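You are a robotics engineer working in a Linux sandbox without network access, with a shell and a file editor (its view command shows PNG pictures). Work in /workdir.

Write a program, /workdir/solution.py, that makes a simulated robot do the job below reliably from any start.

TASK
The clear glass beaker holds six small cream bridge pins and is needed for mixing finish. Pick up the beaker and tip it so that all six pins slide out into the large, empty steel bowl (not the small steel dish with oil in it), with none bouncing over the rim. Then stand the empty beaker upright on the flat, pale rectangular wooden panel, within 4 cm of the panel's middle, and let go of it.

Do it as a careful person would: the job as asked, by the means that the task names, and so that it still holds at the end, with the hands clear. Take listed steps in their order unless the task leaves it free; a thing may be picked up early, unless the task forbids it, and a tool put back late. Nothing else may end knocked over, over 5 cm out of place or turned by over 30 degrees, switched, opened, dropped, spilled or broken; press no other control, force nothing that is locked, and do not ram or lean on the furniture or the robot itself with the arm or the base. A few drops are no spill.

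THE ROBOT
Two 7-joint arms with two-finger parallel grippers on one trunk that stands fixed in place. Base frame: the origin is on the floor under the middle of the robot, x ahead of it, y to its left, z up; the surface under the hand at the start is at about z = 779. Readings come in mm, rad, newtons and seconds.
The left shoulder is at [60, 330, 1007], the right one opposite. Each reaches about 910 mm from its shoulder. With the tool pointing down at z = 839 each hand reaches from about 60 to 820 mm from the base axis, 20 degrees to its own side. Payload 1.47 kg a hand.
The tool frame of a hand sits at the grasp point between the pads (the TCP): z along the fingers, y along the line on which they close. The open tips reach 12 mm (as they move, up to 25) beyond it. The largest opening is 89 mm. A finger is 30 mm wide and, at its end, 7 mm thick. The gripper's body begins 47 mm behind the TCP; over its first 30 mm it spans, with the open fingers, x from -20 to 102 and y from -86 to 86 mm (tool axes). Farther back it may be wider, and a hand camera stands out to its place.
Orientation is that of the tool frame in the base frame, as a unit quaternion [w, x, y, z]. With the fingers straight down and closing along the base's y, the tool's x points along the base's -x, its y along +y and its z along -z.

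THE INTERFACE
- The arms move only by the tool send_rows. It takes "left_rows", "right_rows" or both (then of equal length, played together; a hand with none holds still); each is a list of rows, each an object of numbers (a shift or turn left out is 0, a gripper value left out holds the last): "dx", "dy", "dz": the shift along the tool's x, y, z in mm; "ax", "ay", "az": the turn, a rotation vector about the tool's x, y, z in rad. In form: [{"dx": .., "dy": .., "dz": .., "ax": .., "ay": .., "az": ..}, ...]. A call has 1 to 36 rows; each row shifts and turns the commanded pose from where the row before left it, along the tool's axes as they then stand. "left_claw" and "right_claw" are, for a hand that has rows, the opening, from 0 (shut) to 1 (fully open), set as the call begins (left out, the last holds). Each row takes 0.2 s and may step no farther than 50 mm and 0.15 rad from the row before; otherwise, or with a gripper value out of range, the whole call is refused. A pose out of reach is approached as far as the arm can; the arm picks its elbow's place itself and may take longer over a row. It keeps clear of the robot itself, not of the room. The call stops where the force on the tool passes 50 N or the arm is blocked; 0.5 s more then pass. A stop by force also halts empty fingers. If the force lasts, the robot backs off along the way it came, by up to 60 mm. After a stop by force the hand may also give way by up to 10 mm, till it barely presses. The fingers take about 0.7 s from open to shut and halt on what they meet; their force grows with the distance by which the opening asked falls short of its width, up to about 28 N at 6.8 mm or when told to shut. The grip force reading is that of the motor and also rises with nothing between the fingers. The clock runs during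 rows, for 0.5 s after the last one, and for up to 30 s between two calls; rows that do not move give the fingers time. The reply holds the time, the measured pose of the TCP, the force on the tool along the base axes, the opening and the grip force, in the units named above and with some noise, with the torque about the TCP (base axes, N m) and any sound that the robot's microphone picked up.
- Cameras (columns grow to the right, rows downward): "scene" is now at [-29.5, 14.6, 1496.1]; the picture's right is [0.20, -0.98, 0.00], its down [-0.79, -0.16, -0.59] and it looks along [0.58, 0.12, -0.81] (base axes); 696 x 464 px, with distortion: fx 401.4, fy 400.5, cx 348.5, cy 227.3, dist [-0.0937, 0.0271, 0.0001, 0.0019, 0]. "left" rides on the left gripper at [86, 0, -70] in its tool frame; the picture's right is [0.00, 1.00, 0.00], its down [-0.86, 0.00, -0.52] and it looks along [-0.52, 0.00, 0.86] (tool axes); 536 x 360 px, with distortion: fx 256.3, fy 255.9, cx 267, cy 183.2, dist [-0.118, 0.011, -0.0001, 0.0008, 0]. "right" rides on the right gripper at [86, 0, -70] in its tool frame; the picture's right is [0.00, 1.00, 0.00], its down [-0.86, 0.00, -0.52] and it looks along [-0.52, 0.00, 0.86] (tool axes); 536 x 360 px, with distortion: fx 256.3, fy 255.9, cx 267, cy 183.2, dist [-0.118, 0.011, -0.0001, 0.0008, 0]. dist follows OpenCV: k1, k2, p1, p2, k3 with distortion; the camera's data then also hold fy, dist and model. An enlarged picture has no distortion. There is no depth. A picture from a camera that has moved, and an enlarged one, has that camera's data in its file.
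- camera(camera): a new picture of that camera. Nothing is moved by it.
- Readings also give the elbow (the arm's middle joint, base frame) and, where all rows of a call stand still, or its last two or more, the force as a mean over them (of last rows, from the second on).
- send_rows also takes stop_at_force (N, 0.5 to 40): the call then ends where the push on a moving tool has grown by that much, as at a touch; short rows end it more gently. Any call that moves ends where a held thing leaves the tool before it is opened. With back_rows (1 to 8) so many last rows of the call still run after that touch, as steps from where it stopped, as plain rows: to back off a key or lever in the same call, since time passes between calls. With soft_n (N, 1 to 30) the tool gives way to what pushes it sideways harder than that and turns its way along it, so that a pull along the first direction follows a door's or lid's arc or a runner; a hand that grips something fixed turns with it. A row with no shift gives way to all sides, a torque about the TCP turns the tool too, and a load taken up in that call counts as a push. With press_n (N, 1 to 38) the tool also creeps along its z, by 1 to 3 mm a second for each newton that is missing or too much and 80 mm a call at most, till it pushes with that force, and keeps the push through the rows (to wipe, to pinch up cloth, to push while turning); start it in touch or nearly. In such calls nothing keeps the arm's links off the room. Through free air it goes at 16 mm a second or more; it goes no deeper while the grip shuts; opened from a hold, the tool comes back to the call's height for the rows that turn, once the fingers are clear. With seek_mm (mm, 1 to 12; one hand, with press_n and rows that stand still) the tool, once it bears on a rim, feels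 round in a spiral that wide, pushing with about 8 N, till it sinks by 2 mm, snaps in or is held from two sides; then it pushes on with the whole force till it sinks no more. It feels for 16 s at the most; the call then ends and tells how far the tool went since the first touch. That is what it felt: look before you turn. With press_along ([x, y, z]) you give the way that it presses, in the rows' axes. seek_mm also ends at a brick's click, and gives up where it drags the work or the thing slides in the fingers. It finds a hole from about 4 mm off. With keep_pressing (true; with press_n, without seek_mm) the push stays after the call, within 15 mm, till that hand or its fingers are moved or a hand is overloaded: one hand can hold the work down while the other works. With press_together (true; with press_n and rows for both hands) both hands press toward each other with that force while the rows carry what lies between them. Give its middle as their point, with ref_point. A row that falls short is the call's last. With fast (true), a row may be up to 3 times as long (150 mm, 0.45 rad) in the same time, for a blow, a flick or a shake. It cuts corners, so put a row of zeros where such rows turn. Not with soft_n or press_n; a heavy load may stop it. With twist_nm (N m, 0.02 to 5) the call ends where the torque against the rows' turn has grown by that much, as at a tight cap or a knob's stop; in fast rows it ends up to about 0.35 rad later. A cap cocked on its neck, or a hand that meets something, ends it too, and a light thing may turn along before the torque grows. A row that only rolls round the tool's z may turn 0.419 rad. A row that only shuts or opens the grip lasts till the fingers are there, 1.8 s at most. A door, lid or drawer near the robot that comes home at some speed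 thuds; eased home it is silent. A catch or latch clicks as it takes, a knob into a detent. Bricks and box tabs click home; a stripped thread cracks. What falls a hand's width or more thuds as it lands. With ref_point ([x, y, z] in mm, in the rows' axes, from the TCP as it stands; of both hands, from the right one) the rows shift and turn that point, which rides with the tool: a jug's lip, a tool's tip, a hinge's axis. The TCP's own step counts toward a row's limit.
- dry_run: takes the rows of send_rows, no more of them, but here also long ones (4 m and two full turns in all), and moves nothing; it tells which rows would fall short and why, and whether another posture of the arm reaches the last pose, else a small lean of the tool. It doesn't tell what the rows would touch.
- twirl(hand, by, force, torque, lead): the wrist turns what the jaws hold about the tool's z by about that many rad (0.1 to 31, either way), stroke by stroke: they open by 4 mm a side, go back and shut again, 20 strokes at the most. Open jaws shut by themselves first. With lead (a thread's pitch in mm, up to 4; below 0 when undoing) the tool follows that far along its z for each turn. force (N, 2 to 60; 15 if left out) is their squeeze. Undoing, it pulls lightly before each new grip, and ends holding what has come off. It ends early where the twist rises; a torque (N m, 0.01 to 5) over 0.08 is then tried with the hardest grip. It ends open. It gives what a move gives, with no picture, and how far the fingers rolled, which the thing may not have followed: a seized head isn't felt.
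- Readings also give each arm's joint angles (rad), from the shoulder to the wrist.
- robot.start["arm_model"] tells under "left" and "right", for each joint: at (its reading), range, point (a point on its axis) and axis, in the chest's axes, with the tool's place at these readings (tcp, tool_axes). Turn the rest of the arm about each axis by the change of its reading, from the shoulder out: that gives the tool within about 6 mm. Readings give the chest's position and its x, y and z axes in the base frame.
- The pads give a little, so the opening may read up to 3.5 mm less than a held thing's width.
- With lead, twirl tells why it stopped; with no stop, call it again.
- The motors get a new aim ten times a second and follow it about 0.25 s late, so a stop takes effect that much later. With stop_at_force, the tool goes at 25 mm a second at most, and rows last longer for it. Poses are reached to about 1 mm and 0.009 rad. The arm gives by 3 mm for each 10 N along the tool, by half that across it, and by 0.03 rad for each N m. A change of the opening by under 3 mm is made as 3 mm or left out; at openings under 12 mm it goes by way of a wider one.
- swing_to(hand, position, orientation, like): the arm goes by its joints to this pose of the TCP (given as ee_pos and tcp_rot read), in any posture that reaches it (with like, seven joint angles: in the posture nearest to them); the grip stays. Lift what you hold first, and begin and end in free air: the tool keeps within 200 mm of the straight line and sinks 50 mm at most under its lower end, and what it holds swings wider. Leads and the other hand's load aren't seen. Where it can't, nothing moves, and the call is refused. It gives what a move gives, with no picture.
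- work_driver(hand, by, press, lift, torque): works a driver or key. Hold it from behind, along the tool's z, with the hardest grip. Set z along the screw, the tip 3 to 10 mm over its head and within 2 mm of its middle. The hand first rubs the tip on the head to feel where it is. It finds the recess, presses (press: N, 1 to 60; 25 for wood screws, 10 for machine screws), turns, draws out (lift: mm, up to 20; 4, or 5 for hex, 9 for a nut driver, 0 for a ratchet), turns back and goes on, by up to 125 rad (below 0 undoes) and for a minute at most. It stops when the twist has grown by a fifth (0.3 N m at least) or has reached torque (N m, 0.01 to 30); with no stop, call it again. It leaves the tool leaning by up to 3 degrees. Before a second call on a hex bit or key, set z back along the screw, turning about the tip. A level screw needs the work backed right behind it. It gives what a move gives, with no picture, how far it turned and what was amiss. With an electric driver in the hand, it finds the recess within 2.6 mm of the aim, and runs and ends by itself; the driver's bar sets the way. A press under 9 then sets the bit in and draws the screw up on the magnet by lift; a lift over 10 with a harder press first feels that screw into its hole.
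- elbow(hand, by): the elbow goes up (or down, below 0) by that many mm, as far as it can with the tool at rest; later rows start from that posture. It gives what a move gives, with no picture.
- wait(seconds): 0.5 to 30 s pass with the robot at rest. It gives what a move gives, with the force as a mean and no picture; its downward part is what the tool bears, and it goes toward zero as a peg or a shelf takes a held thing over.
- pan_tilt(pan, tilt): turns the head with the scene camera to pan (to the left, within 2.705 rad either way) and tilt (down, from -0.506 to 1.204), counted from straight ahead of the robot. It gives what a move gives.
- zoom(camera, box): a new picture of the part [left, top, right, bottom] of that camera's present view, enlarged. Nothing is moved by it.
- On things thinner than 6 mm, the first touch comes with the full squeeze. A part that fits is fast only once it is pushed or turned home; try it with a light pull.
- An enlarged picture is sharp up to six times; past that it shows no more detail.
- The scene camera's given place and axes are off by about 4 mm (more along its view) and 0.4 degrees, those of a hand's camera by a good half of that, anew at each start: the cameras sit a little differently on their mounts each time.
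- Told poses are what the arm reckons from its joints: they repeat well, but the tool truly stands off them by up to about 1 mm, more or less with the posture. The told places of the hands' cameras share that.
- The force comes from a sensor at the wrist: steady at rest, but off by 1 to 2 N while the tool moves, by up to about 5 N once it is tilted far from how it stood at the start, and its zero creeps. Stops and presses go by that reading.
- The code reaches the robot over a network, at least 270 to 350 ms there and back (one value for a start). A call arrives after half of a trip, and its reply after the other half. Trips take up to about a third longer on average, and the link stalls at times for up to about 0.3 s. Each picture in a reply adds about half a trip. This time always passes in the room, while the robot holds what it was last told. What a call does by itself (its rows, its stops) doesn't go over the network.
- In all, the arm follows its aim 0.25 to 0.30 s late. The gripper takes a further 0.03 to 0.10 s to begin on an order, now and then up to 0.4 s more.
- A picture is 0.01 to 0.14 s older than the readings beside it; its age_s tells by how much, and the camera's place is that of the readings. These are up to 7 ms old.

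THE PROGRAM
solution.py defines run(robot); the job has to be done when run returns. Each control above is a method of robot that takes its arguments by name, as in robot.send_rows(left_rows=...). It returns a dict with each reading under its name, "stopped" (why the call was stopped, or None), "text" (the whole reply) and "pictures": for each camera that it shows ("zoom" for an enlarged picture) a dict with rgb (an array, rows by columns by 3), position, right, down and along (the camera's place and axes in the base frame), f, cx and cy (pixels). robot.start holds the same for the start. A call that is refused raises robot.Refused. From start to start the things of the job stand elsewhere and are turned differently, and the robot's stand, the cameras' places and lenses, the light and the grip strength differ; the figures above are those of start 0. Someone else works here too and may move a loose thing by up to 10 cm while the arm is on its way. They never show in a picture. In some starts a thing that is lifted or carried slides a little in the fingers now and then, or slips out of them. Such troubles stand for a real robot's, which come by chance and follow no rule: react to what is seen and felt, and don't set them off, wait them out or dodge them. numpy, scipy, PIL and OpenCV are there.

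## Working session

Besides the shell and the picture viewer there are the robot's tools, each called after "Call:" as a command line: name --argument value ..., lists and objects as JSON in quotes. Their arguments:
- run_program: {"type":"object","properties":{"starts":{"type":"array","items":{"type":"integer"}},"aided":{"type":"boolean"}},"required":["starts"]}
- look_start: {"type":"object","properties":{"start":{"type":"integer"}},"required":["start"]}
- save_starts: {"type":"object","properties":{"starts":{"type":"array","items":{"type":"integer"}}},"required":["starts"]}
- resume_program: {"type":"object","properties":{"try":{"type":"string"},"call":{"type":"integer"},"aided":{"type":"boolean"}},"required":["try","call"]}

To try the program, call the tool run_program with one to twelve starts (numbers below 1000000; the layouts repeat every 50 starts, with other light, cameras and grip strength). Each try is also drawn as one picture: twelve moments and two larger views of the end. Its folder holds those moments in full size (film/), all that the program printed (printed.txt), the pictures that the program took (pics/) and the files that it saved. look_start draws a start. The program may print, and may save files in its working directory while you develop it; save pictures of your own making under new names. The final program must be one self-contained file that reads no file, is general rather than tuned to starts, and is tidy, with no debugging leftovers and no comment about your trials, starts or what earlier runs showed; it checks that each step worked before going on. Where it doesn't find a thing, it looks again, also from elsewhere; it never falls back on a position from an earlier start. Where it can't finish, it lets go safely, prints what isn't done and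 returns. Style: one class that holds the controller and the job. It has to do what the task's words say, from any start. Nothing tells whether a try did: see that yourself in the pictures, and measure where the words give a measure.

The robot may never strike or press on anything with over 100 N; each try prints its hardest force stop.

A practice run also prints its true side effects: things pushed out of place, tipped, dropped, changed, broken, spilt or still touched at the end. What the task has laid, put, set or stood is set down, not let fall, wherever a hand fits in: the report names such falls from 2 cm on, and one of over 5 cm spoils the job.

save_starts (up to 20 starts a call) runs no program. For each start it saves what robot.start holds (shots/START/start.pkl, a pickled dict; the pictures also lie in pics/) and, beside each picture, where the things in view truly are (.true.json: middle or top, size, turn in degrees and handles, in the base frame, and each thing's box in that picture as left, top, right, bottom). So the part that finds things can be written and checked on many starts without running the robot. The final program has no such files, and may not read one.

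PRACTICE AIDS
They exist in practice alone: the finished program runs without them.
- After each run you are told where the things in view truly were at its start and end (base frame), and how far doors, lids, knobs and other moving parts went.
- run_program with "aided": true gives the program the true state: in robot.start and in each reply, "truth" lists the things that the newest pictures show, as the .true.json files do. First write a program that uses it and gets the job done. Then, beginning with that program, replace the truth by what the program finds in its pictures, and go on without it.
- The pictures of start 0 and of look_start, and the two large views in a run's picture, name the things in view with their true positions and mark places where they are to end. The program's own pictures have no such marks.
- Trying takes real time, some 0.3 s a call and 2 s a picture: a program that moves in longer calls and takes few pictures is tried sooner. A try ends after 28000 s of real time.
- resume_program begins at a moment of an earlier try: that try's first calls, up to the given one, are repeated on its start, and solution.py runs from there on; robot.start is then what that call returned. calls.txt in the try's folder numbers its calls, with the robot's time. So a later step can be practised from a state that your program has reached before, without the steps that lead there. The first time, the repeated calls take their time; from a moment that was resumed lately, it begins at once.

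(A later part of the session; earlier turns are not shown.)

```bash
cd /workdir && wc -l job.py devwrap.py faults.py && sed -n 1,260p job.py
```

```text
  785 job.py
   68 devwrap.py
   48 faults.py
  901 total
"""Tip the bridge pins from the beaker into the steel bowl, then stand the beaker on the panel.

The beaker is gripped from the side with the hand camera above it, so that the
camera sees its rim and contents all the time. It is tipped sideways, along the
bench, with the hand above it and the lip low over the bowl.

Lengths are in mm and angles in rad. Poses are 4 x 4 matrices in the base frame
and may come in stacks. The beaker's frame sits in the middle of its foot, with z
along its axis and x pointing away from the hand.
"""
import cv2
import numpy as np
from scipy.spatial.transform import Rotation

rad = np.radians
inv = np.linalg.inv

BENCH = 779.0
BEAKER_R, BEAKER_H = 35.0, 94.0
BOTTOM_R, BOTTOM_H = 31.4, 3.0
BOWL_R, BOWL_H, PIN_LEVEL = 73.5, 42.0, 17.0
PANEL_L, PANEL_W, PANEL_H = 200.0, 110.0, 12.0
GRIP_HEIGHT, GRIP_PITCH = 53.0, rad(12)
CARRY_HEIGHT = 45.0
FIRM_GRIP = 10.0
PINS = 6
POUR_TILTS = (125, 132, 140)
ATTEMPTS = 10

WOOD_WARMTH = 0.57
OWN_BODY = 160.0    # what seems to lie at a smaller x than this is the robot itself
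LEAST_FIT_STANDING, LEAST_FIT_HELD = 0.48, 0.35

# For each thing: the height and radius of its outline, the grid step of the search, the least score.
OUTLINES = {
    'beaker': (BEAKER_H, 36, 2.0, 0.38),
    'bowl': (BOWL_H, 76, 2.5, 0.52),
    'panel': (PANEL_H, 115, 3.5, 0.80),
}

# Balls (x, y, z, radius) in the tool frame that cover fingers, knuckles, body, camera and wrist.
HAND = np.array([
    (0, 42, 6, 12), (0, -42, 6, 12), (0, 45, -15, 15), (0, -45, -15, 15),
    (0, 68, -62, 18), (0, -68, -62, 18), (0, 22, -80, 34), (0, -22, -80, 34),
    (0, 15, -115, 38), (0, -15, -115, 38), (86, 0, -70, 22), (0, 0, -170, 42), (0, 0, -220, 44),
], float)

# For each tilt in degrees: how far short of the bowl's middle the lip stays, and its height over the bench.
# At the first tilt the hand camera overlooks the bowl. From there the lip goes as low as the beaker's foot,
# which overhangs the bowl's surroundings, and the hand camera, which nears the far rim, allow.
LOOK_TILT = 55
LIP_TILT = (LOOK_TILT, 65, 85, 95, 105, 115, 125, 145)
LIP_SHORT = (60, 20, 20, 20, 20, 20, 20, 20)
LIP_HEIGHT = (200, 135, 92, 76, 59, 49, 54, 84)


def shift(x=0.0, y=0.0, z=0.0):
    x, y, z = np.broadcast_arrays(x, y, z)
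    pose = np.tile(np.eye(4), x.shape + (1, 1))
    pose[..., :3, 3] = np.stack([x, y, z], -1)
    return pose


def turn(axis, angle):
    x, y, z = np.eye(3)['xyz'.index(axis)] if isinstance(axis, str) else axis
    cross = np.array([[0, -z, y, 0], [z, 0, -x, 0], [-y, x, 0, 0], [0, 0, 0, 0]])
    angle = np.asarray(angle, float)[..., None, None]
    return np.eye(4) + np.sin(angle) * cross + (1 - np.cos(angle)) * (cross @ cross)


def rotvec(pose):
    flat = Rotation.from_matrix(pose[..., :3, :3].reshape(-1, 3, 3)).as_rotvec()
    return flat.reshape(pose.shape[:-2] + (3,))


def place(pose, points):
    """Points given in the frame of a pose, or of each pose of a stack, in the base frame."""
    return np.asarray(points, float) @ np.swapaxes(pose[..., :3, :3], -1, -2) + pose[..., None, :3, 3]


def between(keys, mm, angle):
    """Poses that lead from the first key pose through the others in bounded steps."""
    keys = np.broadcast_arrays(*keys)
    poses = []
    for a, b in zip(keys, keys[1:]):
        way, spin = b[..., :3, 3] - a[..., :3, 3], rotvec(inv(a) @ b)
        need = max(np.linalg.norm(way, axis=-1).max() / mm, np.linalg.norm(spin, axis=-1).max() / angle)
        for t in np.linspace(0, 1, max(1, int(np.ceil(need))) + 1)[1:]:
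            pose = a.copy()
            pose[..., :3, 3] += t * way
            part = Rotation.from_rotvec(t * spin.reshape(-1, 3)).as_matrix()
            pose[..., :3, :3] = a[..., :3, :3] @ part.reshape(spin.shape + (3,))
            poses.append(pose)
    return poses


def bearing(vector):
    return np.arctan2(vector[..., 1], vector[..., 0])


def grid(*axes):
    return [values.ravel() for values in np.meshgrid(*axes, indexing='ij')]


def circle(count):
    angle = np.arange(count) * 2 * np.pi / count
    return np.c_[np.cos(angle), np.sin(angle), np.zeros(count)]


def project(pic, points):
    """Pixel places of base frame points; far outside the picture for those it cannot show."""
    ray = np.asarray(points, float) - pic['position']
    depth = np.maximum(ray @ pic['along'], 1e-3)
    x, y = ray @ pic['right'] / depth, ray @ pic['down'] / depth
    r2 = x * x + y * y
    k1, k2, p1, p2, k3 = pic.get('dist', np.zeros(5))
    gain = 1 + r2 * (k1 + r2 * (k2 + r2 * k3))
    u = pic['f'] * (x * gain + 2 * p1 * x * y + p2 * (r2 + 2 * x * x)) + pic['cx']
    v = pic.get('fy', pic['f']) * (y * gain + p1 * (r2 + 2 * y * y) + 2 * p2 * x * y) + pic['cy']
    return np.where((r2 < 2.6)[..., None], np.stack([u, v], -1), -1e4).astype(np.float32)


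def sample(image, pixels):
    """Values of an image at a two-dimensional array of pixel places, and which of them lie in it."""
    u, v = pixels[..., 0], pixels[..., 1]
    seen = (u > 1) & (u < image.shape[1] - 2) & (v > 1) & (v < image.shape[0] - 2)
    return cv2.remap(image, u, v, cv2.INTER_LINEAR), seen


def tones(rgb):
    """Log brightness, warmth (red over blue) and yellowness (green over red) of colours."""
    red, green, blue = np.moveaxis(np.log(rgb.astype(np.float32) + 4), -1, 0)
    return green, red - blue, green - red


def woody(light, warm):
    return (warm > 0.25) & (warm < 0.85) & (light > 4.3)


def overhead(pic, centre, height, cells, step):
    """Tones of a picture laid on a level plane: rows run along x, columns along y."""
    offsets = np.arange(-cells, cells + 1) * step
    x, y = np.meshgrid(centre[0] + offsets, centre[1] + offsets, indexing='ij')
    distance = np.linalg.norm(np.r_[centre, BENCH + height] - pic['position'])
    blur = max(0.5, 0.45 * step * pic['f'] / distance)
    image = cv2.GaussianBlur(pic['rgb'].astype(np.float32), (0, 0), blur)
    rgb, seen = sample(image, project(pic, np.dstack([x, y, np.full_like(x, BENCH + height)])))
    light, warm, yellow = tones(rgb)
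    return light, warm - pic.get('cast', 0), yellow, seen & (x > OWN_BODY)


def colour_cast(pic):
    """How much warmer than its usual colour the bench's wood looks to a camera."""
    light, warm, _, seen = overhead(pic, np.array([500.0, -100.0]), 0, 50, 6.0)
    bright = warm[seen & (light > 4.4)]
    return float(np.clip(np.percentile(bright, 70) - WOOD_WARMTH, -0.3, 0.3)) if bright.size > 200 else 0.0


class BeakerJob:
    def __init__(self, robot):
        self.robot = robot
        self.state = robot.start
        self.hand = self.next_hand = 'right'
        self.arms = {hand: self.read_arm(hand) for hand in ('left', 'right')}
        self.lenses = {camera: dict(pic, cast=colour_cast(pic)) for camera, pic in robot.start['pictures'].items()}
        self.mounts = {hand: inv(self.tool(hand)) @ self.camera_pose(self.lenses[hand]) for hand in self.arms}
        self.places = {}
        self.front = None
        self.side_grip = shift(-4, 0, GRIP_HEIGHT) @ turn('y', np.pi / 2 + GRIP_PITCH) @ turn('z', np.pi)
        self.grip = None        # the tool's pose in the beaker's frame, while it is held
        self.rest = None        # the pose in which the beaker last stood, while the hand is at work on it
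        self.way = None         # the way of pouring, while the beaker is over the bowl
        self.tilts = list(POUR_TILTS)
        self.counted = 0        # the number of pins seen in the bowl

    # ---- Moving ----

    def command(self, name, **arguments):
        self.state = getattr(self.robot, name)(**arguments)
        return self.state

    def other_hand(self):
        return 'left' if self.hand == 'right' else 'right'

    def reading(self, name, hand=None):
        return np.array(self.state[f'{hand or self.hand}_{name}'], float)

    def tool(self, hand=None):
        pose = shift(*self.reading('ee_pos', hand))
        pose[:3, :3] = Rotation.from_quat(np.roll(self.reading('tcp_rot', hand), -1)).as_matrix()
        return pose

    def move(self, keys, mm=30.0, angle=0.11, hand=None, **options):
        """Leads the tool through key poses; tells whether it arrived."""
        hand = hand or self.hand
        poses = [self.tool(hand)]
        poses += between(poses + list(keys), mm, angle)
        steps = [inv(a) @ b for a, b in zip(poses, poses[1:])]
        names = ('dx', 'dy', 'dz', 'ax', 'ay', 'az')
        rows = [dict(zip(names, np.r_[step[:3, 3], rotvec(step)].tolist())) for step in steps]
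        for first in range(0, len(rows), 36):
            if self.command('send_rows', **{f'{hand}_rows': rows[first:first + 36]}, **options)['stopped']:
                return False
        miss = inv(self.tool(hand)) @ poses[-1]
        return np.linalg.norm(miss[:3, 3]) < 5 and np.linalg.norm(rotvec(miss)) < 0.05

    def lead(self, keys, **options):
        if not self.move(keys, **options):
            raise RuntimeError('the hand did not get through')

    def set_claw(self, opening):
        self.command('send_rows', **{f'{self.hand}_rows': [{}] * 5, f'{self.hand}_claw': opening})

    def swing(self, pose, joints, hand=None):
        quaternion = np.roll(Rotation.from_matrix(pose[:3, :3]).as_quat(), 1)
        self.command('swing_to', hand=hand or self.hand, position=pose[:3, 3].tolist(),
                     orientation=quaternion.tolist(), like=np.asarray(joints).tolist())
        if self.state['stopped']:
            raise RuntimeError('the arm did not get through')

    def park(self, hand):
        """Takes an empty hand up and out to its own side, with the fingers down."""
        shoulder = self.arms[hand]['points'][0]
        aside = shift(*(shoulder + [250, np.sign(shoulder[1]) * 130, 220])) @ turn('y', np.pi)
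        if self.tool(hand)[2, 2] < -0.99:
            self.move([aside], mm=45, hand=hand)
        else:
            self.swing(aside, self.arms[hand]['joints'], hand)

    # ---- Foreseeing the arm's posture ----

    def read_arm(self, hand):
        model = self.robot.start['arm_model'][hand]
        chest = shift(*self.robot.start['chest position'])
        chest[:3, :3] = np.transpose(self.robot.start['chest axes'])
        tool = shift(*model['tcp'])
        tool[:3, :3] = Rotation.from_matrix(np.transpose(model['tool_axes'])).as_matrix()
        axes = model['axis'] @ chest[:3, :3].T
        return {'joints': np.array(model['at']), 'limits': np.transpose(model['range']), 'tool': chest @ tool,
                'points': place(chest, model['point']), 'axes': axes / np.linalg.norm(axes, axis=1, keepdims=True)}

    def forward(self, joints):
        """Tool pose, joint places and joint axes for each row of joint angles."""
        arm = self.arms[self.hand]
        chain = np.tile(np.eye(4), (len(joints), 1, 1))
        points, axes = [], []
        for point, axis, change in zip(arm['points'], arm['axes'], (joints - arm['joints']).T):
            points.append(chain[:, :3, :3] @ point + chain[:, :3, 3])
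            axes.append(chain[:, :3, :3] @ axis)
            chain = chain @ shift(*point) @ turn(axis, change) @ shift(*-point)
        return chain @ arm['tool'], np.stack(points, 1), np.stack(axes, 1)

    def reach(self, joints, goal, rounds):
        """Joint angles that reach the goal by the least change, as the arm does, and the miss in mm."""
        for left in range(rounds, -1, -1):
            tool, points, axes = self.forward(joints)
            error = np.c_[(goal[..., :3, 3] - tool[:, :3, 3]) / 1000, rotvec(goal @ inv(tool))]
            if left == 0:
                return joints, np.linalg.norm(error * np.repeat([1000, 200], 3), axis=1)
            effect = np.concatenate([np.cross(axes, tool[:, None, :3, 3] - points) / 1000, axes], 2)
```

```bash
cd /workdir && sed -n 260,560p job.py
```

```text
            effect = np.concatenate([np.cross(axes, tool[:, None, :3, 3] - points) / 1000, axes], 2)
            normal = np.swapaxes(effect, 1, 2) @ effect + 1e-4 * np.eye(6)
            change = (effect @ np.linalg.solve(normal, error[..., None]))[..., 0]
            change /= np.maximum(1, 2 * np.abs(change).max(1, keepdims=True))
            joints = np.clip(joints + change, *self.arms[self.hand]['limits'])

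    def postures(self, goals):
        """Elbow-up postures that reach the goals, and the index of the goal that each reaches."""
        shoulder = self.arms[self.hand]['points'][0]
        inward = -np.sign(shoulder[1]) * bearing(place(goals, [[0, 0, -250]])[:, 0] - shoulder)
        index, swivel = grid(np.arange(len(goals)), np.linspace(-0.9, 0.9, 5))
        seeds = np.tile([0, 0.55, 0, 2.1, 2.0, 1.1, -2.5], (len(index), 1))
        seeds[:, 0], seeds[:, 2] = inward[index] + swivel, -swivel
        joints, miss = self.reach(seeds, goals[index], 25)
        return joints[miss < 1], index[miss < 1]

    def clearance(self, joints):
        """The arm's room from bench and bowl, and from where tall things may stand behind and beside the bowl."""
        tool, points, axes = self.forward(joints)
        wrist, elbow, pivot = points[:, 5], points[:, 3], axes[:, 5]
        links = [wrist + 45 * pivot, wrist - 45 * pivot] + [wrist + t * (elbow - wrist) for t in (0.3, 0.55, 0.8, 1)]
        balls = np.concatenate([place(tool, HAND[:, :3]), np.stack(links, 1)], 1)
        radii = np.r_[HAND[:, 3], 55, 55, 75, 60, 55, 70]
        back, left, up = np.moveaxis(place(inv(shift(*self.places['bowl'], BENCH) @ turn('z', self.front)), balls), -1, 0)

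        def block(*gaps):
            return np.linalg.norm(np.maximum(gaps, 0), axis=0) + np.minimum(np.max(gaps, 0), 0)

        known = np.minimum(up, block(np.hypot(back, left) - BOWL_R, up - BOWL_H))
        unknown = np.min([block(BOWL_R - back, up - 330), block(left + BOWL_R, -90 - back, up - 75),
                          block(left + BOWL_R + 60, -90 - back, up - 130)], 0)
        return (known - radii).min(1), (unknown - radii).min(1)

    def strain(self, joints, keys):
        """How near each route comes to any limit (0 is easy, above 3 unfit), and its last posture."""
        low, high = self.arms[self.hand]['limits']
        worst = 0
        for goal in between(keys, 45, 0.2):
            before = joints
            joints, miss = self.reach(joints, goal, 3)
            known, unknown = self.clearance(joints)
            worst = np.maximum(worst, np.c_[
                miss / 1.5,
                (0.35 - np.minimum(joints - low, high - joints).min(1)) / 0.3,
                np.minimum((0.6 - joints[:, 5]) / 0.4, 2),
                np.maximum(joints[:, 3] - 2.5, 0.95 - joints[:, 3]) / 0.4,
                (np.abs(joints - before).max(1) - 0.25) / 0.3,
                (14 - known) / 5,
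                np.minimum((15 - unknown) / 20, 1.3 - unknown / 300)])
        return np.linalg.norm(worst, axis=1), joints

    # ---- Seeing ----

    @staticmethod
    def camera_pose(pic):
        pose = shift(*pic['position'])
        pose[:3, :3] = np.c_[pic['right'], pic['down'], pic['along']]
        return pose

    def picture(self, camera):
        self.lenses[camera] = dict(self.robot.camera(camera=camera)['pictures'][camera], cast=self.lenses[camera]['cast'])
        return self.lenses[camera]

    def close_up(self, camera, point, radius):
        """An enlarged picture of the space round a point, or None if the camera doesn't face it."""
        lens = dict(self.lenses[camera])
        if camera in self.mounts:
            pose = self.tool(camera) @ self.mounts[camera]
            lens.update(zip(('right', 'down', 'along', 'position'), pose[:3].T))
        size = np.array(lens['rgb'].shape[1::-1])
        middle = project(lens, point)
        if np.any(middle < 0) or np.any(middle > size):
            return None
        half = radius * lens['f'] / ((point - lens['position']) @ lens['along'])
        box = np.r_[np.maximum(middle - half, 0), np.minimum(middle + half, size)]
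        return dict(self.robot.zoom(camera=camera, box=[int(edge) for edge in box])['pictures']['zoom'], cast=lens['cast'])

    def face(self, point):
        way = point - self.lenses['scene']['position']
        self.command('pan_tilt', pan=float(bearing(way)), tilt=float(min(1.2, np.arctan2(-way[2], np.hypot(*way[:2])))))
        self.picture('scene')

    @staticmethod
    def match(pic, thing, centre, reach):
        """The score and place of the best fit of a thing's top outline within reach of a centre."""
        height, radius, step, _ = OUTLINES[thing]
        cells, pad = int(reach / step), int((radius + 10) / step) + 2
        light, warm, yellow, seen = overhead(pic, centre, height, cells + pad, step)
        grey = np.clip((0.38 - warm) / 0.2, 0, 1) * (light > 3.2)
        wood = woody(light, warm)
        pale = (light + 4 * yellow) * wood

        def at(image, offset):
            i, j = np.round(offset[:2] / step).astype(int) + pad
            return image[i:i + 2 * cells + 1, j:j + 2 * cells + 1]

        def evidence(point, inner, outer):
            if thing == 'beaker':
                dark = (np.minimum(at(light, inner), at(light, outer)) - at(light, point)) / 0.15
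                return np.clip(dark, -0.3, 1) * (1 - at(grey, inner) * (1 - at(grey, outer)))
            if thing == 'bowl':
                border = np.minimum(np.abs(at(light, inner) - at(light, outer)), 0.4)
                return np.minimum(at(grey, inner), at(grey, 0.6 * point)) * np.maximum(1 - at(grey, outer), border)
            paler = np.clip((at(pale, inner) - at(pale, outer)) / 0.2, -0.5, 1)
            return paler * at(wood, inner) * at(wood, 0.7 * point)

        if thing == 'panel':
            sides = np.array([(x * PANEL_L / 2, s * PANEL_W / 2, 0, 0, s, 0) for s in (1, -1) for x in np.linspace(-0.9, 0.9, 10)]
                             + [(s * PANEL_L / 2, y * PANEL_W / 2, 0, s, 0, 0) for s in (1, -1) for y in np.linspace(-0.8, 0.8, 8)])
            shapes = [(place(yaw, sides[:, :3]), place(yaw, sides[:, 3:])) for yaw in turn('z', rad(np.arange(0, 180, 4)))]
        else:
            shapes = [(circle(48) * (BEAKER_R if thing == 'beaker' else BOWL_R), circle(48))]
        score = 0
        for points, normals in shapes:
            total, count = np.zeros((2, 2 * cells + 1, 2 * cells + 1), np.float32)
            for point, gap in zip(points, normals * (4 if thing == 'beaker' else 5)):
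                shown = at(seen, point - gap) & at(seen, point + gap)
                total += evidence(point, point - gap, point + gap) * shown
                count += shown
            score = np.maximum(score, total / np.maximum(count, 0.75 * len(points)))
        cell = np.indices(score.shape).reshape(2, -1).T
        near = np.linalg.norm(cell - cell[score.argmax()], axis=1) * step < 12
        return float(score.max()), centre + (cell[near & (score.ravel() >= score.max() - 0.04)].mean(0) - cells) * step

    def look_near(self, thing, cameras, reach=130):
        """Looks for a thing round its last place with one camera after another; tells whether it was seen.

        A thing that is partly hidden still counts as seen if it fits best where it was before.
        """
        height, radius, _, least = OUTLINES[thing]
        point, confirmed = np.r_[self.places[thing], BENCH + height], False
        for camera in cameras:
            if camera in self.arms and np.linalg.norm(self.tool(camera)[:3, 3] - point) < 260:
                pic = self.picture(camera)
            else:
                pic = self.close_up(camera, point, reach + radius)
            if pic is not None:
                score, spot = self.match(pic, thing, point[:2], reach)
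                if score >= least:
                    self.places[thing] = spot
                    return True
                confirmed |= reach > 100 and score > 0.7 * least and np.linalg.norm(spot - point[:2]) < 12
        return confirmed

    def search(self, thing):
        """Searches each camera's latest picture for a thing and confirms the best fits in enlarged ones."""
        ahead = np.array([500.0, -50.0])
        fits = [(*self.match(pic, thing, ahead, 800), camera) for camera, pic in self.lenses.items()]
        for score, spot, camera in sorted(fits, key=lambda fit: -fit[0]):
            if score > 0.8 * OUTLINES[thing][3]:
                self.places[thing] = spot
                if self.look_near(thing, [camera], 30):
                    return True
        self.places.pop(thing, None)
        return False

    def locate(self, thing):
        """Finds a thing; if it is not in view, with the hands aside and the head turning along the bench."""
        if self.look_near(thing, ['scene', 'left', 'right']) if thing in self.places else self.search(thing):
            return
        for hand in self.arms:
            self.park(hand)
            self.picture(hand)
        for heading in (-0.2, -0.9, 0.5):
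            self.face(place(turn('z', heading), [[550, 0, BENCH]])[0])
            if self.search(thing):
                return
        raise RuntimeError(f'the {thing} cannot be found')

    def bench_direction(self, pic):
        """The direction that leads into the bench, from the longest straight border of its wood."""
        light, warm, _, seen = overhead(pic, self.places['beaker'], 0, 200, 3.0)
        border = cv2.morphologyEx(woody(light, warm).astype(np.uint8), cv2.MORPH_GRADIENT, np.ones((3, 3)))
        lines = cv2.HoughLines(border * cv2.erode(seen.astype(np.uint8), np.ones((9, 9))), 1, rad(1), 60)
        toward = bearing(self.places['beaker'])
        if lines is None:
            return toward
        return toward + (np.pi / 4 - lines[0, 0, 1] - toward) % (np.pi / 2) - np.pi / 4

    @staticmethod
    def fit_beaker(pic, guess, ranges):
        """The score and pose of the beaker near a guess, from its rim and bottom in a close picture.

        The ranges hold its least and greatest shift along its x, y and z and turn about the line between the pads.
        Two turns fit the rim alike, so the bottom decides; it only counts where it cannot be taken for the rim.
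        """
        light = cv2.GaussianBlur(tones(pic['rgb'])[0], (0, 0), 0.8)
        slope_u, slope_v = cv2.Sobel(light, -1, 1, 0, scale=1 / 8), cv2.Sobel(light, -1, 0, 1, scale=1 / 8)
        edges = np.dstack([slope_u ** 2 - slope_v ** 2, 2 * slope_u * slope_v, slope_u ** 2 + slope_v ** 2])
        ring = circle(40)
        arc = ring[ring[:, 0] > -0.5]
        outline = np.r_[ring * BEAKER_R + [0, 0, BEAKER_H], arc * BOTTOM_R + [0, 0, BOTTOM_H]]
        onward = outline + np.cross([0, 0, 1], np.r_[ring, arc])
        rim, bottom = slice(len(ring)), slice(len(ring), None)

        def poses(x, y, z, pitch):
            return guess @ shift(z=GRIP_HEIGHT) @ turn('y', pitch) @ shift(x, y, z - GRIP_HEIGHT)

        def scores(trials, directions):
            stack = poses(*trials.T)
            pixels = project(pic, place(stack, outline))
            along = project(pic, place(stack, onward)) - pixels
            normal = along[..., ::-1] * [1, -1] / (np.linalg.norm(along, axis=-1, keepdims=True) + 1e-6)
            found, seen = sample(directions, pixels)
            u, v = np.moveaxis(normal, -1, 0)
            edge = (found[..., 0] * (u * u - v * v) + found[..., 1] * 2 * u * v) * seen
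            sight = place(inv(stack), [pic['position']]) - outline
            gap = normal[:, rim] * (1.5 + 2.2 * pic['f'] / np.linalg.norm(sight[:, rim], axis=-1, keepdims=True))
            on, inner, outer = (sample(light, np.float32(pixels[:, rim] + k * gap))[0] for k in (0, 1, -1))
            dark = np.tanh(np.maximum(np.minimum(inner, outer) - on, -0.1) / 0.35) * seen[:, rim]
            crossing = outline[bottom] + sight[:, bottom] * (BEAKER_H - BOTTOM_H) / sight[:, bottom, 2:]
            radius = np.linalg.norm(crossing[..., :2], axis=-1)
            apart = (np.abs(radius - BEAKER_R) > 8) | ((crossing * arc).sum(-1) < 0.5 * radius)
            fit = edge[:, rim].mean(1) + dark.mean(1) + 0.85 * (edge[:, bottom] * apart).mean(1)
            return fit / 2.7 - 0.05 * trials[:, 3] ** 2

        steps = np.array([2, 2, 2, rad(3)]) * (np.ptp(ranges, axis=1) > 0)
        axes = [np.arange(low, high + 1e-6, step or 1) for (low, high), step in zip(ranges, steps)]
        trials, around = np.transpose(grid(*axes)), np.transpose(grid(*[np.arange(-2, 3)] * 4))
        for blur in (2.5, 1.5, 1.0, 1.0):
            smooth = cv2.GaussianBlur(edges, (0, 0), blur)
            directions = smooth[..., :2] / (smooth[..., 2:] + 1e-4)
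            score = np.concatenate([scores(trials[i:i + 8000], directions) for i in range(0, len(trials), 8000)])
            best, steps = trials[np.argsort(-score)[:30]], steps / 2
            trials = np.unique(np.concatenate(best[:, None] + steps * around).round(5), axis=0)
        return float(score.max()), poses(*best[0])

    def count_pins(self):
        """The number of pins on the bowl's floor: bars of a colour that is warmer than the steel."""
        pic = self.close_up(self.hand, np.r_[self.places['bowl'], BENCH + PIN_LEVEL], 80) or self.picture(self.hand)
        light, warm, _, seen = overhead(pic, self.places['bowl'], PIN_LEVEL, 130, 0.5)
        floor = seen & (np.hypot(*np.indices(light.shape) - 130) < 130)
        cream = np.clip((warm - np.median(warm[floor]) - 0.12) / 0.1, 0, 1) * floor
        if cream.max() < 1:
            return 0
        cream = np.pad(cream * np.clip(1 + (light - np.percentile(light[cream == 1], 90)) / 1.3, 0, 1), 32)
        x, y = (np.indices((65, 65)) - 32) * 0.5
        along = np.abs([x * np.cos(angle) + y * np.sin(angle) for angle in rad(np.arange(0, 180, 7.5))])
        across = np.roll(along, 12, 0)
        bars = (along < 13) & (across < 1.6)
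        for count in range(PINS):
            fits = np.array([cv2.filter2D(cream, -1, bar / bar.sum())[32:-32, 32:-32] for bar in bars])
            if fits.max() < 0.36:
                return count
            k, i, j = np.unravel_index(fits.argmax(), fits.shape)
            cream[i:i + 65, j:j + 65] *= (along[k] > 15) | (across[k] > 3.2)
        return PINS

    # ---- The beaker in the hand ----

    def beaker(self):
        return self.tool() @ inv(self.grip)

    def holding(self):
        return self.grip is not None and self.reading('opening') > 1.5 * BEAKER_R

    def check_grip(self):
        """Sees how the beaker sits in the fingers now; tells whether that is still a good grip."""
        ideal = self.tool() @ inv(self.side_grip)
        score, seen = self.fit_beaker(self.picture(self.hand), ideal, [(-14, 14), (-2, 2), (-56, 40), rad([-57, 21])])
        if score > LEAST_FIT_HELD:
            seen = seen @ shift(y=-(inv(ideal) @ seen)[1, 3])
            change = self.grip @ inv(self.tool()) @ seen
            if np.linalg.norm(place(change, [[0, 0, GRIP_HEIGHT]]) - [0, 0, GRIP_HEIGHT]) > 6 or abs(rotvec(change)[1]) > rad(5):
                self.grip = inv(seen) @ self.tool()
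        ahead, _, up = self.grip[:3, 3] - self.side_grip[:3, 3]
        seated = abs(ahead) < 10 and abs(up) < 18 and abs(rotvec(self.grip @ inv(self.side_grip))[1]) < rad(15)
        return score > LEAST_FIT_HELD and seated and self.reading('finger_force') > FIRM_GRIP

    def carry(self, beakers, firmly=False, **options):
        """Leads the held beaker through poses and sees that it is still held, firmly if that is asked."""
        arrived = self.move([pose @ self.grip for pose in beakers], **{'mm': 24, 'angle': 0.08, **options})
        if not self.holding():
            raise RuntimeError('the beaker has slipped out of the fingers')
        if not arrived:
            raise RuntimeError('the beaker could not be carried where it should go')
        if not self.check_grip() and firmly:
            raise RuntimeError('the beaker has slid in the fingers')

    @staticmethod
    def upright(spot, height, heading):
        return shift(spot[0], spot[1], BENCH + height) @ turn('z', heading)

    def beside(self, beaker, back, up):
        """The tool's pose on its way to the grip of a standing beaker."""
        return beaker @ shift(-back, 0, up) @ self.side_grip

    def tipped(self, degrees, way):
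        """The beaker tilted over the bowl; way is the pour's heading, the hand's lean and the lip's side offset."""
        heading, lean, aside = way
        short, height = (np.interp(degrees, LIP_TILT, table) for table in (LIP_SHORT, LIP_HEIGHT))
        lip = self.upright(self.places['bowl'], height, heading) @ shift(-short, aside)
        return lip @ turn('y', rad(degrees)) @ shift(-BEAKER_R, 0, -BEAKER_H) @ turn('z', -lean)

    def pour_ways(self):
        return np.array(grid(self.front + rad([90, 75, 105]), rad([12, 24, 0, 36]), [15, 6]))

    def side_headings(self, spot):
        shoulder = self.arms[self.hand]['points'][0]
        return bearing(spot - shoulder[:2]) - np.sign(shoulder[1]) * rad(np.arange(0, 111, 10.0))
```

```bash
cd /workdir && sed -n 560,1000p job.py
```

```text
    # ---- Choosing the easiest way ----

    def give_over(self, deed):
        """Gives up a step that this arm cannot do; once the pins are out, the other arm tries next."""
        if self.poured():
            self.next_hand = self.other_hand()
        raise RuntimeError(f'the {self.hand} arm cannot {deed}')

    def plan_grip(self):
        """The heading and posture for the grip from which the rest of the job is easiest."""
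        headings = self.side_headings(self.places['beaker'])
        joints, index = self.postures(self.beside(self.upright(self.places['beaker'], 0, headings), 80, 190))
        if not len(joints):
            self.give_over('reach the beaker')
        beakers = self.upright(self.places['beaker'], 0, headings[index])
        route = [self.beside(beakers, back, up) for back, up in ((80, 190), (80, 8), (0, 0), (0, CARRY_HEIGHT))]
        strain, lifted = self.strain(joints, route)
        best = np.argsort(strain, kind='stable')[:12]
        if not self.poured():
            ways = self.pour_ways()
            grips, way = grid(best, np.arange(ways.shape[1]))
            pour = [self.tipped(tilt, ways[:, way]) @ self.side_grip for tilt in LIP_TILT[:-1]]
            further = self.strain(lifted[grips], [route[-1][grips]] + pour)[0].reshape(len(best), -1).min(1)
            best = best[np.argsort(np.hypot(strain[best], further), kind='stable')]
        if strain[best[0]] > 3:
            self.give_over('grip the beaker')
        return headings[index[best[0]]], joints[best[0]]

    def easiest(self, route, deed):
        """The index of the easiest among routes of the held beaker, given as a stack of poses for each key."""
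        joints = np.tile(self.reading('joint angles'), (len(route[0]), 1))
        strain = self.strain(joints, [self.tool()] + [poses @ self.grip for poses in route])[0]
        if strain.min() > 3:
            self.give_over(deed)
        return strain.argmin()

    def plan_pour(self):
        ways = self.pour_ways()
        return ways[:, self.easiest([self.tipped(tilt, ways) for tilt in LIP_TILT[:-1]], 'pour')]

    def plan_stand(self):
        beakers = self.upright(self.places['panel'], PANEL_H, self.side_headings(self.places['panel']))
        route = [beakers @ shift(-back, 0, up) for back, up in ((0, CARRY_HEIGHT), (0, 0), (80, 8), (80, 100))]
        return beakers[self.easiest(route, 'reach the panel')]

    # ---- The job ----

    def poured(self):
        return self.counted == PINS or not self.tilts

    def survey(self):
        """Makes sure of the things' places and of the way that the bench runs."""
        self.hand = self.next_hand
        for thing in ('beaker', 'panel') if self.poured() else ('beaker', 'bowl', 'panel'):
            self.locate(thing)
        self.park(self.other_hand())
        self.face(np.r_[np.mean(list(self.places.values()), 0), BENCH])
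        if self.front is None:
            self.front = self.bench_direction(self.lenses['scene'])

    def see_standing(self, guess, span, rise):
        """The pose of the standing beaker near a guess, as the hand camera sees it."""
        score, seen = self.fit_beaker(self.picture(self.hand), guess, [(-span, span), (-span, span), (-rise, rise), (0, 0)])
        if score < LEAST_FIT_STANDING:
            raise RuntimeError('the beaker does not stand where it should')
        self.places['beaker'] = seen[:2, 3]
        seen[2, 3] = BENCH + (PANEL_H if seen[2, 3] - BENCH > PANEL_H / 2 else 0)
        return seen

    def pick_up(self):
        """Grips the standing beaker from the side and lifts it."""
        heading, joints = self.plan_grip()
        planned = self.upright(self.places['beaker'], 0, heading)
        self.swing(self.beside(planned, 80, 190), joints)
        self.rest = planned
        self.lead([self.beside(planned, 80, 110)])
        if not self.look_near('beaker', [self.hand]) or np.linalg.norm(self.places['beaker'] - planned[:2, 3]) > 25:
            raise RuntimeError('the beaker has been moved')
        self.rest = self.see_standing(self.upright(self.places['beaker'], PANEL_H / 2, heading), 16, 12)
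        for back, up, span in ((80, 8, 30), (35, 0, 8), (0, 0, 6)):
            self.lead([self.beside(self.rest, back, up)], mm=5, stop_at_force=6)
            self.rest = self.see_standing(self.rest, span, 12)
        self.set_claw(0.0)
        self.grip = inv(self.rest) @ self.tool()
        self.grip[1, 3] = 0
        self.rest = self.beaker()
        if not self.holding():
            raise RuntimeError('the fingers have missed the beaker')
        self.carry([self.rest @ shift(z=CARRY_HEIGHT)], firmly=True, mm=6)

    def overlook_bowl(self):
        """Brings the beaker, tilted a little, to where the hand camera overlooks the bowl."""
        for _ in range(3):
            aim, self.way = self.places['bowl'], self.plan_pour()
            self.carry([self.tipped(LOOK_TILT, self.way)], firmly=True)
            if not self.look_near('bowl', [self.hand, 'scene']):
                break
            if np.linalg.norm(self.places['bowl'] - aim) < 20:
                return
        raise RuntimeError('the bowl has been moved')

    def tip(self, first, last, **options):
        passed = sorted((tilt for tilt in LIP_TILT if (tilt - first) * (last - tilt) > 0), reverse=last < first)
        self.carry([self.tipped(tilt, self.way) for tilt in (first, *passed, last)], **options)

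    def pour(self):
        """Tips the pins into the bowl, farther if not all of them are seen there, and comes back upright."""
        while not self.poured():
            self.overlook_bowl()
            aim = self.places['bowl']
            self.tip(LOOK_TILT, 85, firmly=True, mm=10, angle=0.04)
            stays = self.look_near('bowl', [self.hand]) and np.linalg.norm(self.places['bowl'] - aim) < 20
            self.places['bowl'] = aim
            if not stays:
                raise RuntimeError('the bowl has been moved')
            self.tip(85, 98, firmly=True, mm=5, angle=0.022)
            steepest = self.tilts.pop(0)
            self.tip(98, steepest, mm=5, angle=0.022)
            self.tip(steepest, LOOK_TILT, mm=12, angle=0.06)
            self.look_near('bowl', [self.hand])
            self.counted = self.count_pins()
        if self.way is not None:
            self.come_back()

    def come_back(self):
        """Brings the beaker upright over the place where it stood, by way of the pour's first pose if it is tipped."""
        tilt = np.degrees(np.arccos(min(1, self.beaker()[2, 2])))
        if self.way is not None and tilt > LOOK_TILT + 5:
            self.tip(tilt, LOOK_TILT, mm=12, angle=0.06)
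        self.way = None
        self.carry([self.rest @ shift(z=CARRY_HEIGHT)])

    def stand_on_panel(self):
        """Stands the beaker on the middle of the panel and lets go."""
        self.look_near('panel', ['scene', self.other_hand()])
        for _ in range(3):
            goal = self.plan_stand()
            self.carry([goal @ shift(z=CARRY_HEIGHT - PANEL_H)])
            if not self.look_near('panel', [self.other_hand(), 'scene']):
                break
            if np.linalg.norm(self.places['panel'] - goal[:2, 3]) < 15:
                goal[:2, 3] = (goal[:2, 3] + self.places['panel']) / 2
                return self.put_down(goal)
        raise RuntimeError('the panel has been moved')

    def put_down(self, goal):
        """Lowers the beaker till it is felt to stand, and lets go."""
        self.carry([goal @ shift(z=np.clip(self.beaker()[2, 3] - goal[2, 3], 5, 15))], mm=8)
        self.rest = goal
        for _ in range(3):
            self.move([goal @ shift(z=-18) @ self.grip], mm=1.5, stop_at_force=3)
            self.check_grip()
            if self.beaker()[2, 3] < goal[2, 3] + 8:
                break
        self.let_go()

    def let_go(self):
        self.places['beaker'] = self.beaker()[:2, 3]
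        self.set_claw(1.0)
        self.grip = None

    def draw_back(self):
        """Draws open fingers that are at the beaker's height out from round it."""
        back = 80 - np.linalg.norm(self.tool()[:2, 3] - self.places['beaker'])
        if back > 5 and self.tool()[2, 3] < BENCH + BEAKER_H + 30:
            self.lead([self.tool() @ shift(z=-back)], mm=12)

    def inspect(self):
        """Sees that the beaker stands upright near the middle of the panel."""
        self.draw_back()
        self.lead([self.beside(self.rest, 80, 12)], mm=12)
        beaker = self.see_standing(self.rest, 30, 16)
        self.retreat()
        self.locate('panel')
        if np.linalg.norm(beaker[:2, 3] - self.places['panel']) > 30:
            raise RuntimeError('the beaker stands too far from the middle of the panel')

    def retreat(self):
        """Puts a held beaker back where it stood and takes the hand up and clear."""
        if self.rest is None:
            return
        if self.holding():
            self.check_grip()
            if np.linalg.norm(self.beaker()[:2, 3] - self.rest[:2, 3]) > 30:
                self.come_back()
            self.put_down(self.rest)
        elif self.grip is not None:
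            self.let_go()
        self.draw_back()
        self.move([shift(z=max(0, BENCH + 243 - self.tool()[2, 3])) @ self.tool()])
        if self.way is not None:
            self.move([self.beside(self.rest, 80, 190)])
        self.rest = self.way = None

    def give_up(self):
        """Lowers a beaker that cannot be taken back till it rests on what is below, and lets go there."""
        self.move([shift(z=BENCH - 18 - self.beaker()[2, 3]) @ self.tool()], mm=4, stop_at_force=4)
        self.let_go()
        self.move([self.tool() @ shift(z=-80), shift(z=150) @ self.tool() @ shift(z=-80)], mm=12, stop_at_force=15)

    def attempt(self, *steps):
        """Takes steps in turn, up to the first that fails; tells whether all of them worked."""
        try:
            for step in steps:
                step()
        except (RuntimeError, self.robot.Refused) as trouble:
            print(f'Setback: {trouble}.')
            return False
        return True

    def run(self):
        steps = (self.retreat, self.survey, self.pick_up, self.pour, self.stand_on_panel, self.inspect)
        standing = any(self.attempt(*steps) for _ in range(ATTEMPTS))
        if not self.attempt(self.retreat) and self.grip is not None:
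            self.attempt(self.give_up)
        if self.counted < PINS:
            print(f'Not done: {self.counted} of the {PINS} pins were seen in the bowl.')
        if not standing:
            print('Not done: the beaker does not stand on the middle of the panel.')
        if self.counted == PINS and standing:
            print('Done: the pins lie in the bowl and the beaker stands on the panel.')


def run(robot):
    BeakerJob(robot).run()
```

```bash
cd /workdir && cat devwrap.py faults.py brief.py
```

```text
# ---- development wrapper ----
import builtins as _b, pickle as _pk
np.set_printoptions(precision=1, suppress=True, linewidth=220)
_NAMES = {'beaker': 'mixing beaker', 'bowl': 'steel parts dish', 'panel': 'spruce panel'}
_LOG = open('log.txt', 'w')
def _log(*a):
    t = ' '.join(map(str, a)); _LOG.write(t + '\n'); _LOG.flush()
def print(*a):
    _log('>>', *a); _b.print(*a)
class _Spy:
    def __init__(s, r):
        s.r = r; s.start = r.start; s.Refused = r.Refused; s.T = {}; s.n = 0; s.pins = []; s.note(r.start)
    def note(s, rep):
        s.fresh = set()
        for t in rep.get('truth') or []:
            if t['name'] in _NAMES.values():
                old = s.T.get(t['name'])
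                if old and (t['name'] != 'mixing beaker' or s.job.grip is None) and np.linalg.norm(np.subtract(old['centre'], t['centre'])) > 6:
                    print('   !! MOVED #%d' % s.n, t['name'], old['centre'], t['centre'], t['tilt'])
                s.T[t['name']] = t; s.fresh.add(t['name'])
        s.pins = [t['centre'] for t in rep.get('truth') or [] if t['name'] == 'bridge pin']
    def __getattr__(s, name):
        def f(**k):
            s.n += 1
            try: rep = getattr(s.r, name)(**k)
            except s.Refused as e:
                print('   !! REFUSED', name, e); raise
            s.note(rep)
            if 'time' in rep:
                h = 'left' if 'left_rows' in k or k.get('hand') == 'left' else 'right'
                extra = [l[:150] for l in rep['text'].split('\n') if not l.startswith(('left_', 'right_', 'chest', 'head', 'time', 'right joints', 'left joints', 'stopped in'))]
                b = s.T.get('mixing beaker') if 'mixing beaker' in s.fresh else None
                _log('#%d %.0fs %s %s n%d' % (s.n, rep['time'], name, h[0], len(k.get(h + '_rows', []))), [round(x) for x in rep[h + '_ee_pos']], [round(x, 2) for x in rep[h + '_joint angles']], 'F', rep[h + '_contact_force'], 'op', rep[h + '_opening'], rep[h + '_finger_force'],
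                      (b['centre'], b['tilt']) if b else '', ('STOP ' + str(rep['stopped'])[:90]) if rep['stopped'] else '')
                if rep['stopped'] and k.get('stop_at_force') != 3: print('   !! STOP #%d' % s.n, str(rep['stopped'])[:120])
                if extra: print('   !! #%d' % s.n, extra)
            return rep
        return f
class _Dev(BeakerJob):
    def match(self, pic, thing, centre, reach, *a, **k):
        r = BeakerJob.match(pic, thing, centre, reach, *a, **k); t = self.robot.T.get(_NAMES[thing])
        _log('     match #%d' % self.robot.n, thing, 'reach', reach, '%.2f' % r[0], r[1], 'err', r[1] - t['centre'][:2] if t else '')
        return r
    def fit_beaker(self, pic, guess, ranges):
        sc, B = BeakerJob.fit_beaker(pic, guess, ranges); t = self.robot.T.get('mixing beaker')
        c = place(B, [[0, 0, 47.5]])[0]
        rel = self.side_grip @ inv(self.tool()) @ B
        _log('     rim #%d %.2f' % (self.robot.n, sc), 'in hand', place(rel, [[0, 0, GRIP_HEIGHT]])[0] - [0, 0, GRIP_HEIGHT], 'pitch %.1f' % np.degrees(rotvec(rel)[1]), 'tilt %.1f' % np.degrees(np.arccos(np.clip(B[2, 2], -1, 1))), 'err', (c - t['centre'], t['tilt']) if t else '')
        self.fits.append(dict(n=self.robot.n, pos=pic['position'], guess=guess, ranges=ranges, truth=t, score=sc, B=B)); _pk.dump(self.fits, open('fits.pkl', 'wb'))
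        return sc, B
    def check_grip(self):
        g = self.grip; r = BeakerJob.check_grip(self)
        if self.grip is not g: print('   !! slid #%d' % self.robot.n, self.side_grip[:3, 3] - self.grip[:3, 3], '%.0f deg' % -np.degrees(rotvec(self.grip @ inv(self.side_grip))[1]))
        return r
    def count_pins(self):
        n = BeakerJob.count_pins(self); _log('     count', n, self.robot.pins)
        if n != PINS: print('   !! count', n)
        return n
    def strain(self, joints, keys):
        s, q = BeakerJob.strain(self, joints, keys)
        _log('     strain min %.2f of %d' % (s.min(), len(s)), q[s.argmin()].round(2).tolist())
        return s, q
def run(robot):
    spy = _Spy(robot); j = spy.job = _Dev(spy); j.fits = []
    import os; _log('cwd', os.getcwd(), {c: round(p['cast'], 2) for c, p in j.lenses.items()})
    j.run()

# ---- fault injection (development only) ----
import os as _os
_FAULT = int(_os.getcwd().split('start')[-1]) // 100 if 'start' in _os.getcwd() else 0
class _Faulty(_Dev):
    done = set()
    def once(self, *ids):
        if _FAULT in ids and _FAULT not in self.done:
            self.done.add(_FAULT); print('   ## fault', _FAULT, 'at #%d' % self.robot.n); return True
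    def off(self, u, v):
        return place(turn('z', self.front), [[u, v, 0]])[0, :2]
    def pick_up(self):
        if self.once(1): self.places['beaker'] = self.places['beaker'] + self.off(30, 90)
        if self.once(2): self.places['beaker'] = self.places['beaker'] + self.off(-50, -80)
        _Dev.pick_up(self)
    def see_standing(self, guess, span, rise):
        r = _Dev.see_standing(self, guess, span, rise)
        if span == 16 and self.once(3): r = shift(*self.off(-60, 20)) @ r; self.places['beaker'] = r[:2, 3]
        return r
    def pour(self):
        if self.once(4): self.places['bowl'] = self.places['bowl'] + self.off(-60, 80)
        if self.once(5): self.places['bowl'] = self.places['bowl'] + self.off(-20, -95)
        _Dev.pour(self)
    def plan_stand(self):
        if self.once(6): self.places['panel'] = self.places['panel'] + self.off(0, -100)
        if self.once(7): self.give_over('reach the panel')
        return _Dev.plan_stand(self)
    def put_down(self, goal):
        if self.once(8): goal = shift(*self.off(0, -150)) @ goal; self.carry([goal @ shift(z=33)])
        _Dev.put_down(self, goal)
    def carry(self, beakers, firmly=False, **o):
        if options_mm(o) == 6 and self.once(9):
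            self.set_claw(0.9); self.move([self.rest @ shift(z=70) @ self.grip]); self.set_claw(0.0); beakers = [self.rest @ shift(z=75)]
        if self.counted is not None and self.way is None and np.linalg.norm(beakers[-1][:2, 3] - self.rest[:2, 3]) > 50 and self.once(10):
            mid = between([self.beaker(), beakers[-1]], 10, 1); _Dev.carry(self, [mid[6]]); self.set_claw(0.95); beakers = [shift(z=30) @ mid[6]]; self.move([beakers[0] @ self.grip]); self.set_claw(0.0)
        _Dev.carry(self, beakers, firmly, **o)
    def survey(self):
        if self.once(11): self.places = {}
        _Dev.survey(self)
    def come_back(self):
        if _FAULT == 12 and self.counted is not None:
            if self.once(12): _Dev.come_back(self); self.carry([self.rest @ shift(0, 40, 45)])
            raise RuntimeError('injected')
        _Dev.come_back(self)
def options_mm(o): return o.get('mm')
def run(robot):
    spy = _Spy(robot); j = spy.job = _Faulty(spy); j.fits = []; _Faulty.done = set()
    j.run()
import sys,re
lo,hi=int(sys.argv[2]),int(sys.argv[3]); on=lo==0
for l in open('runs/%s/log.txt'%sys.argv[1]):
    m=re.search(r'#(\d+)',l)
    if m: on=lo<=int(m.group(1))<=hi
    if on:
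        l=re.sub(r'\] \[[-\d., ]+\] F','] F',l.rstrip()); l=l.replace('array','').replace('send_rows','rows'); l=re.sub(r'  +',' ',l).replace('.0,',',').replace('.0]',']')
        print(l[:150])
```

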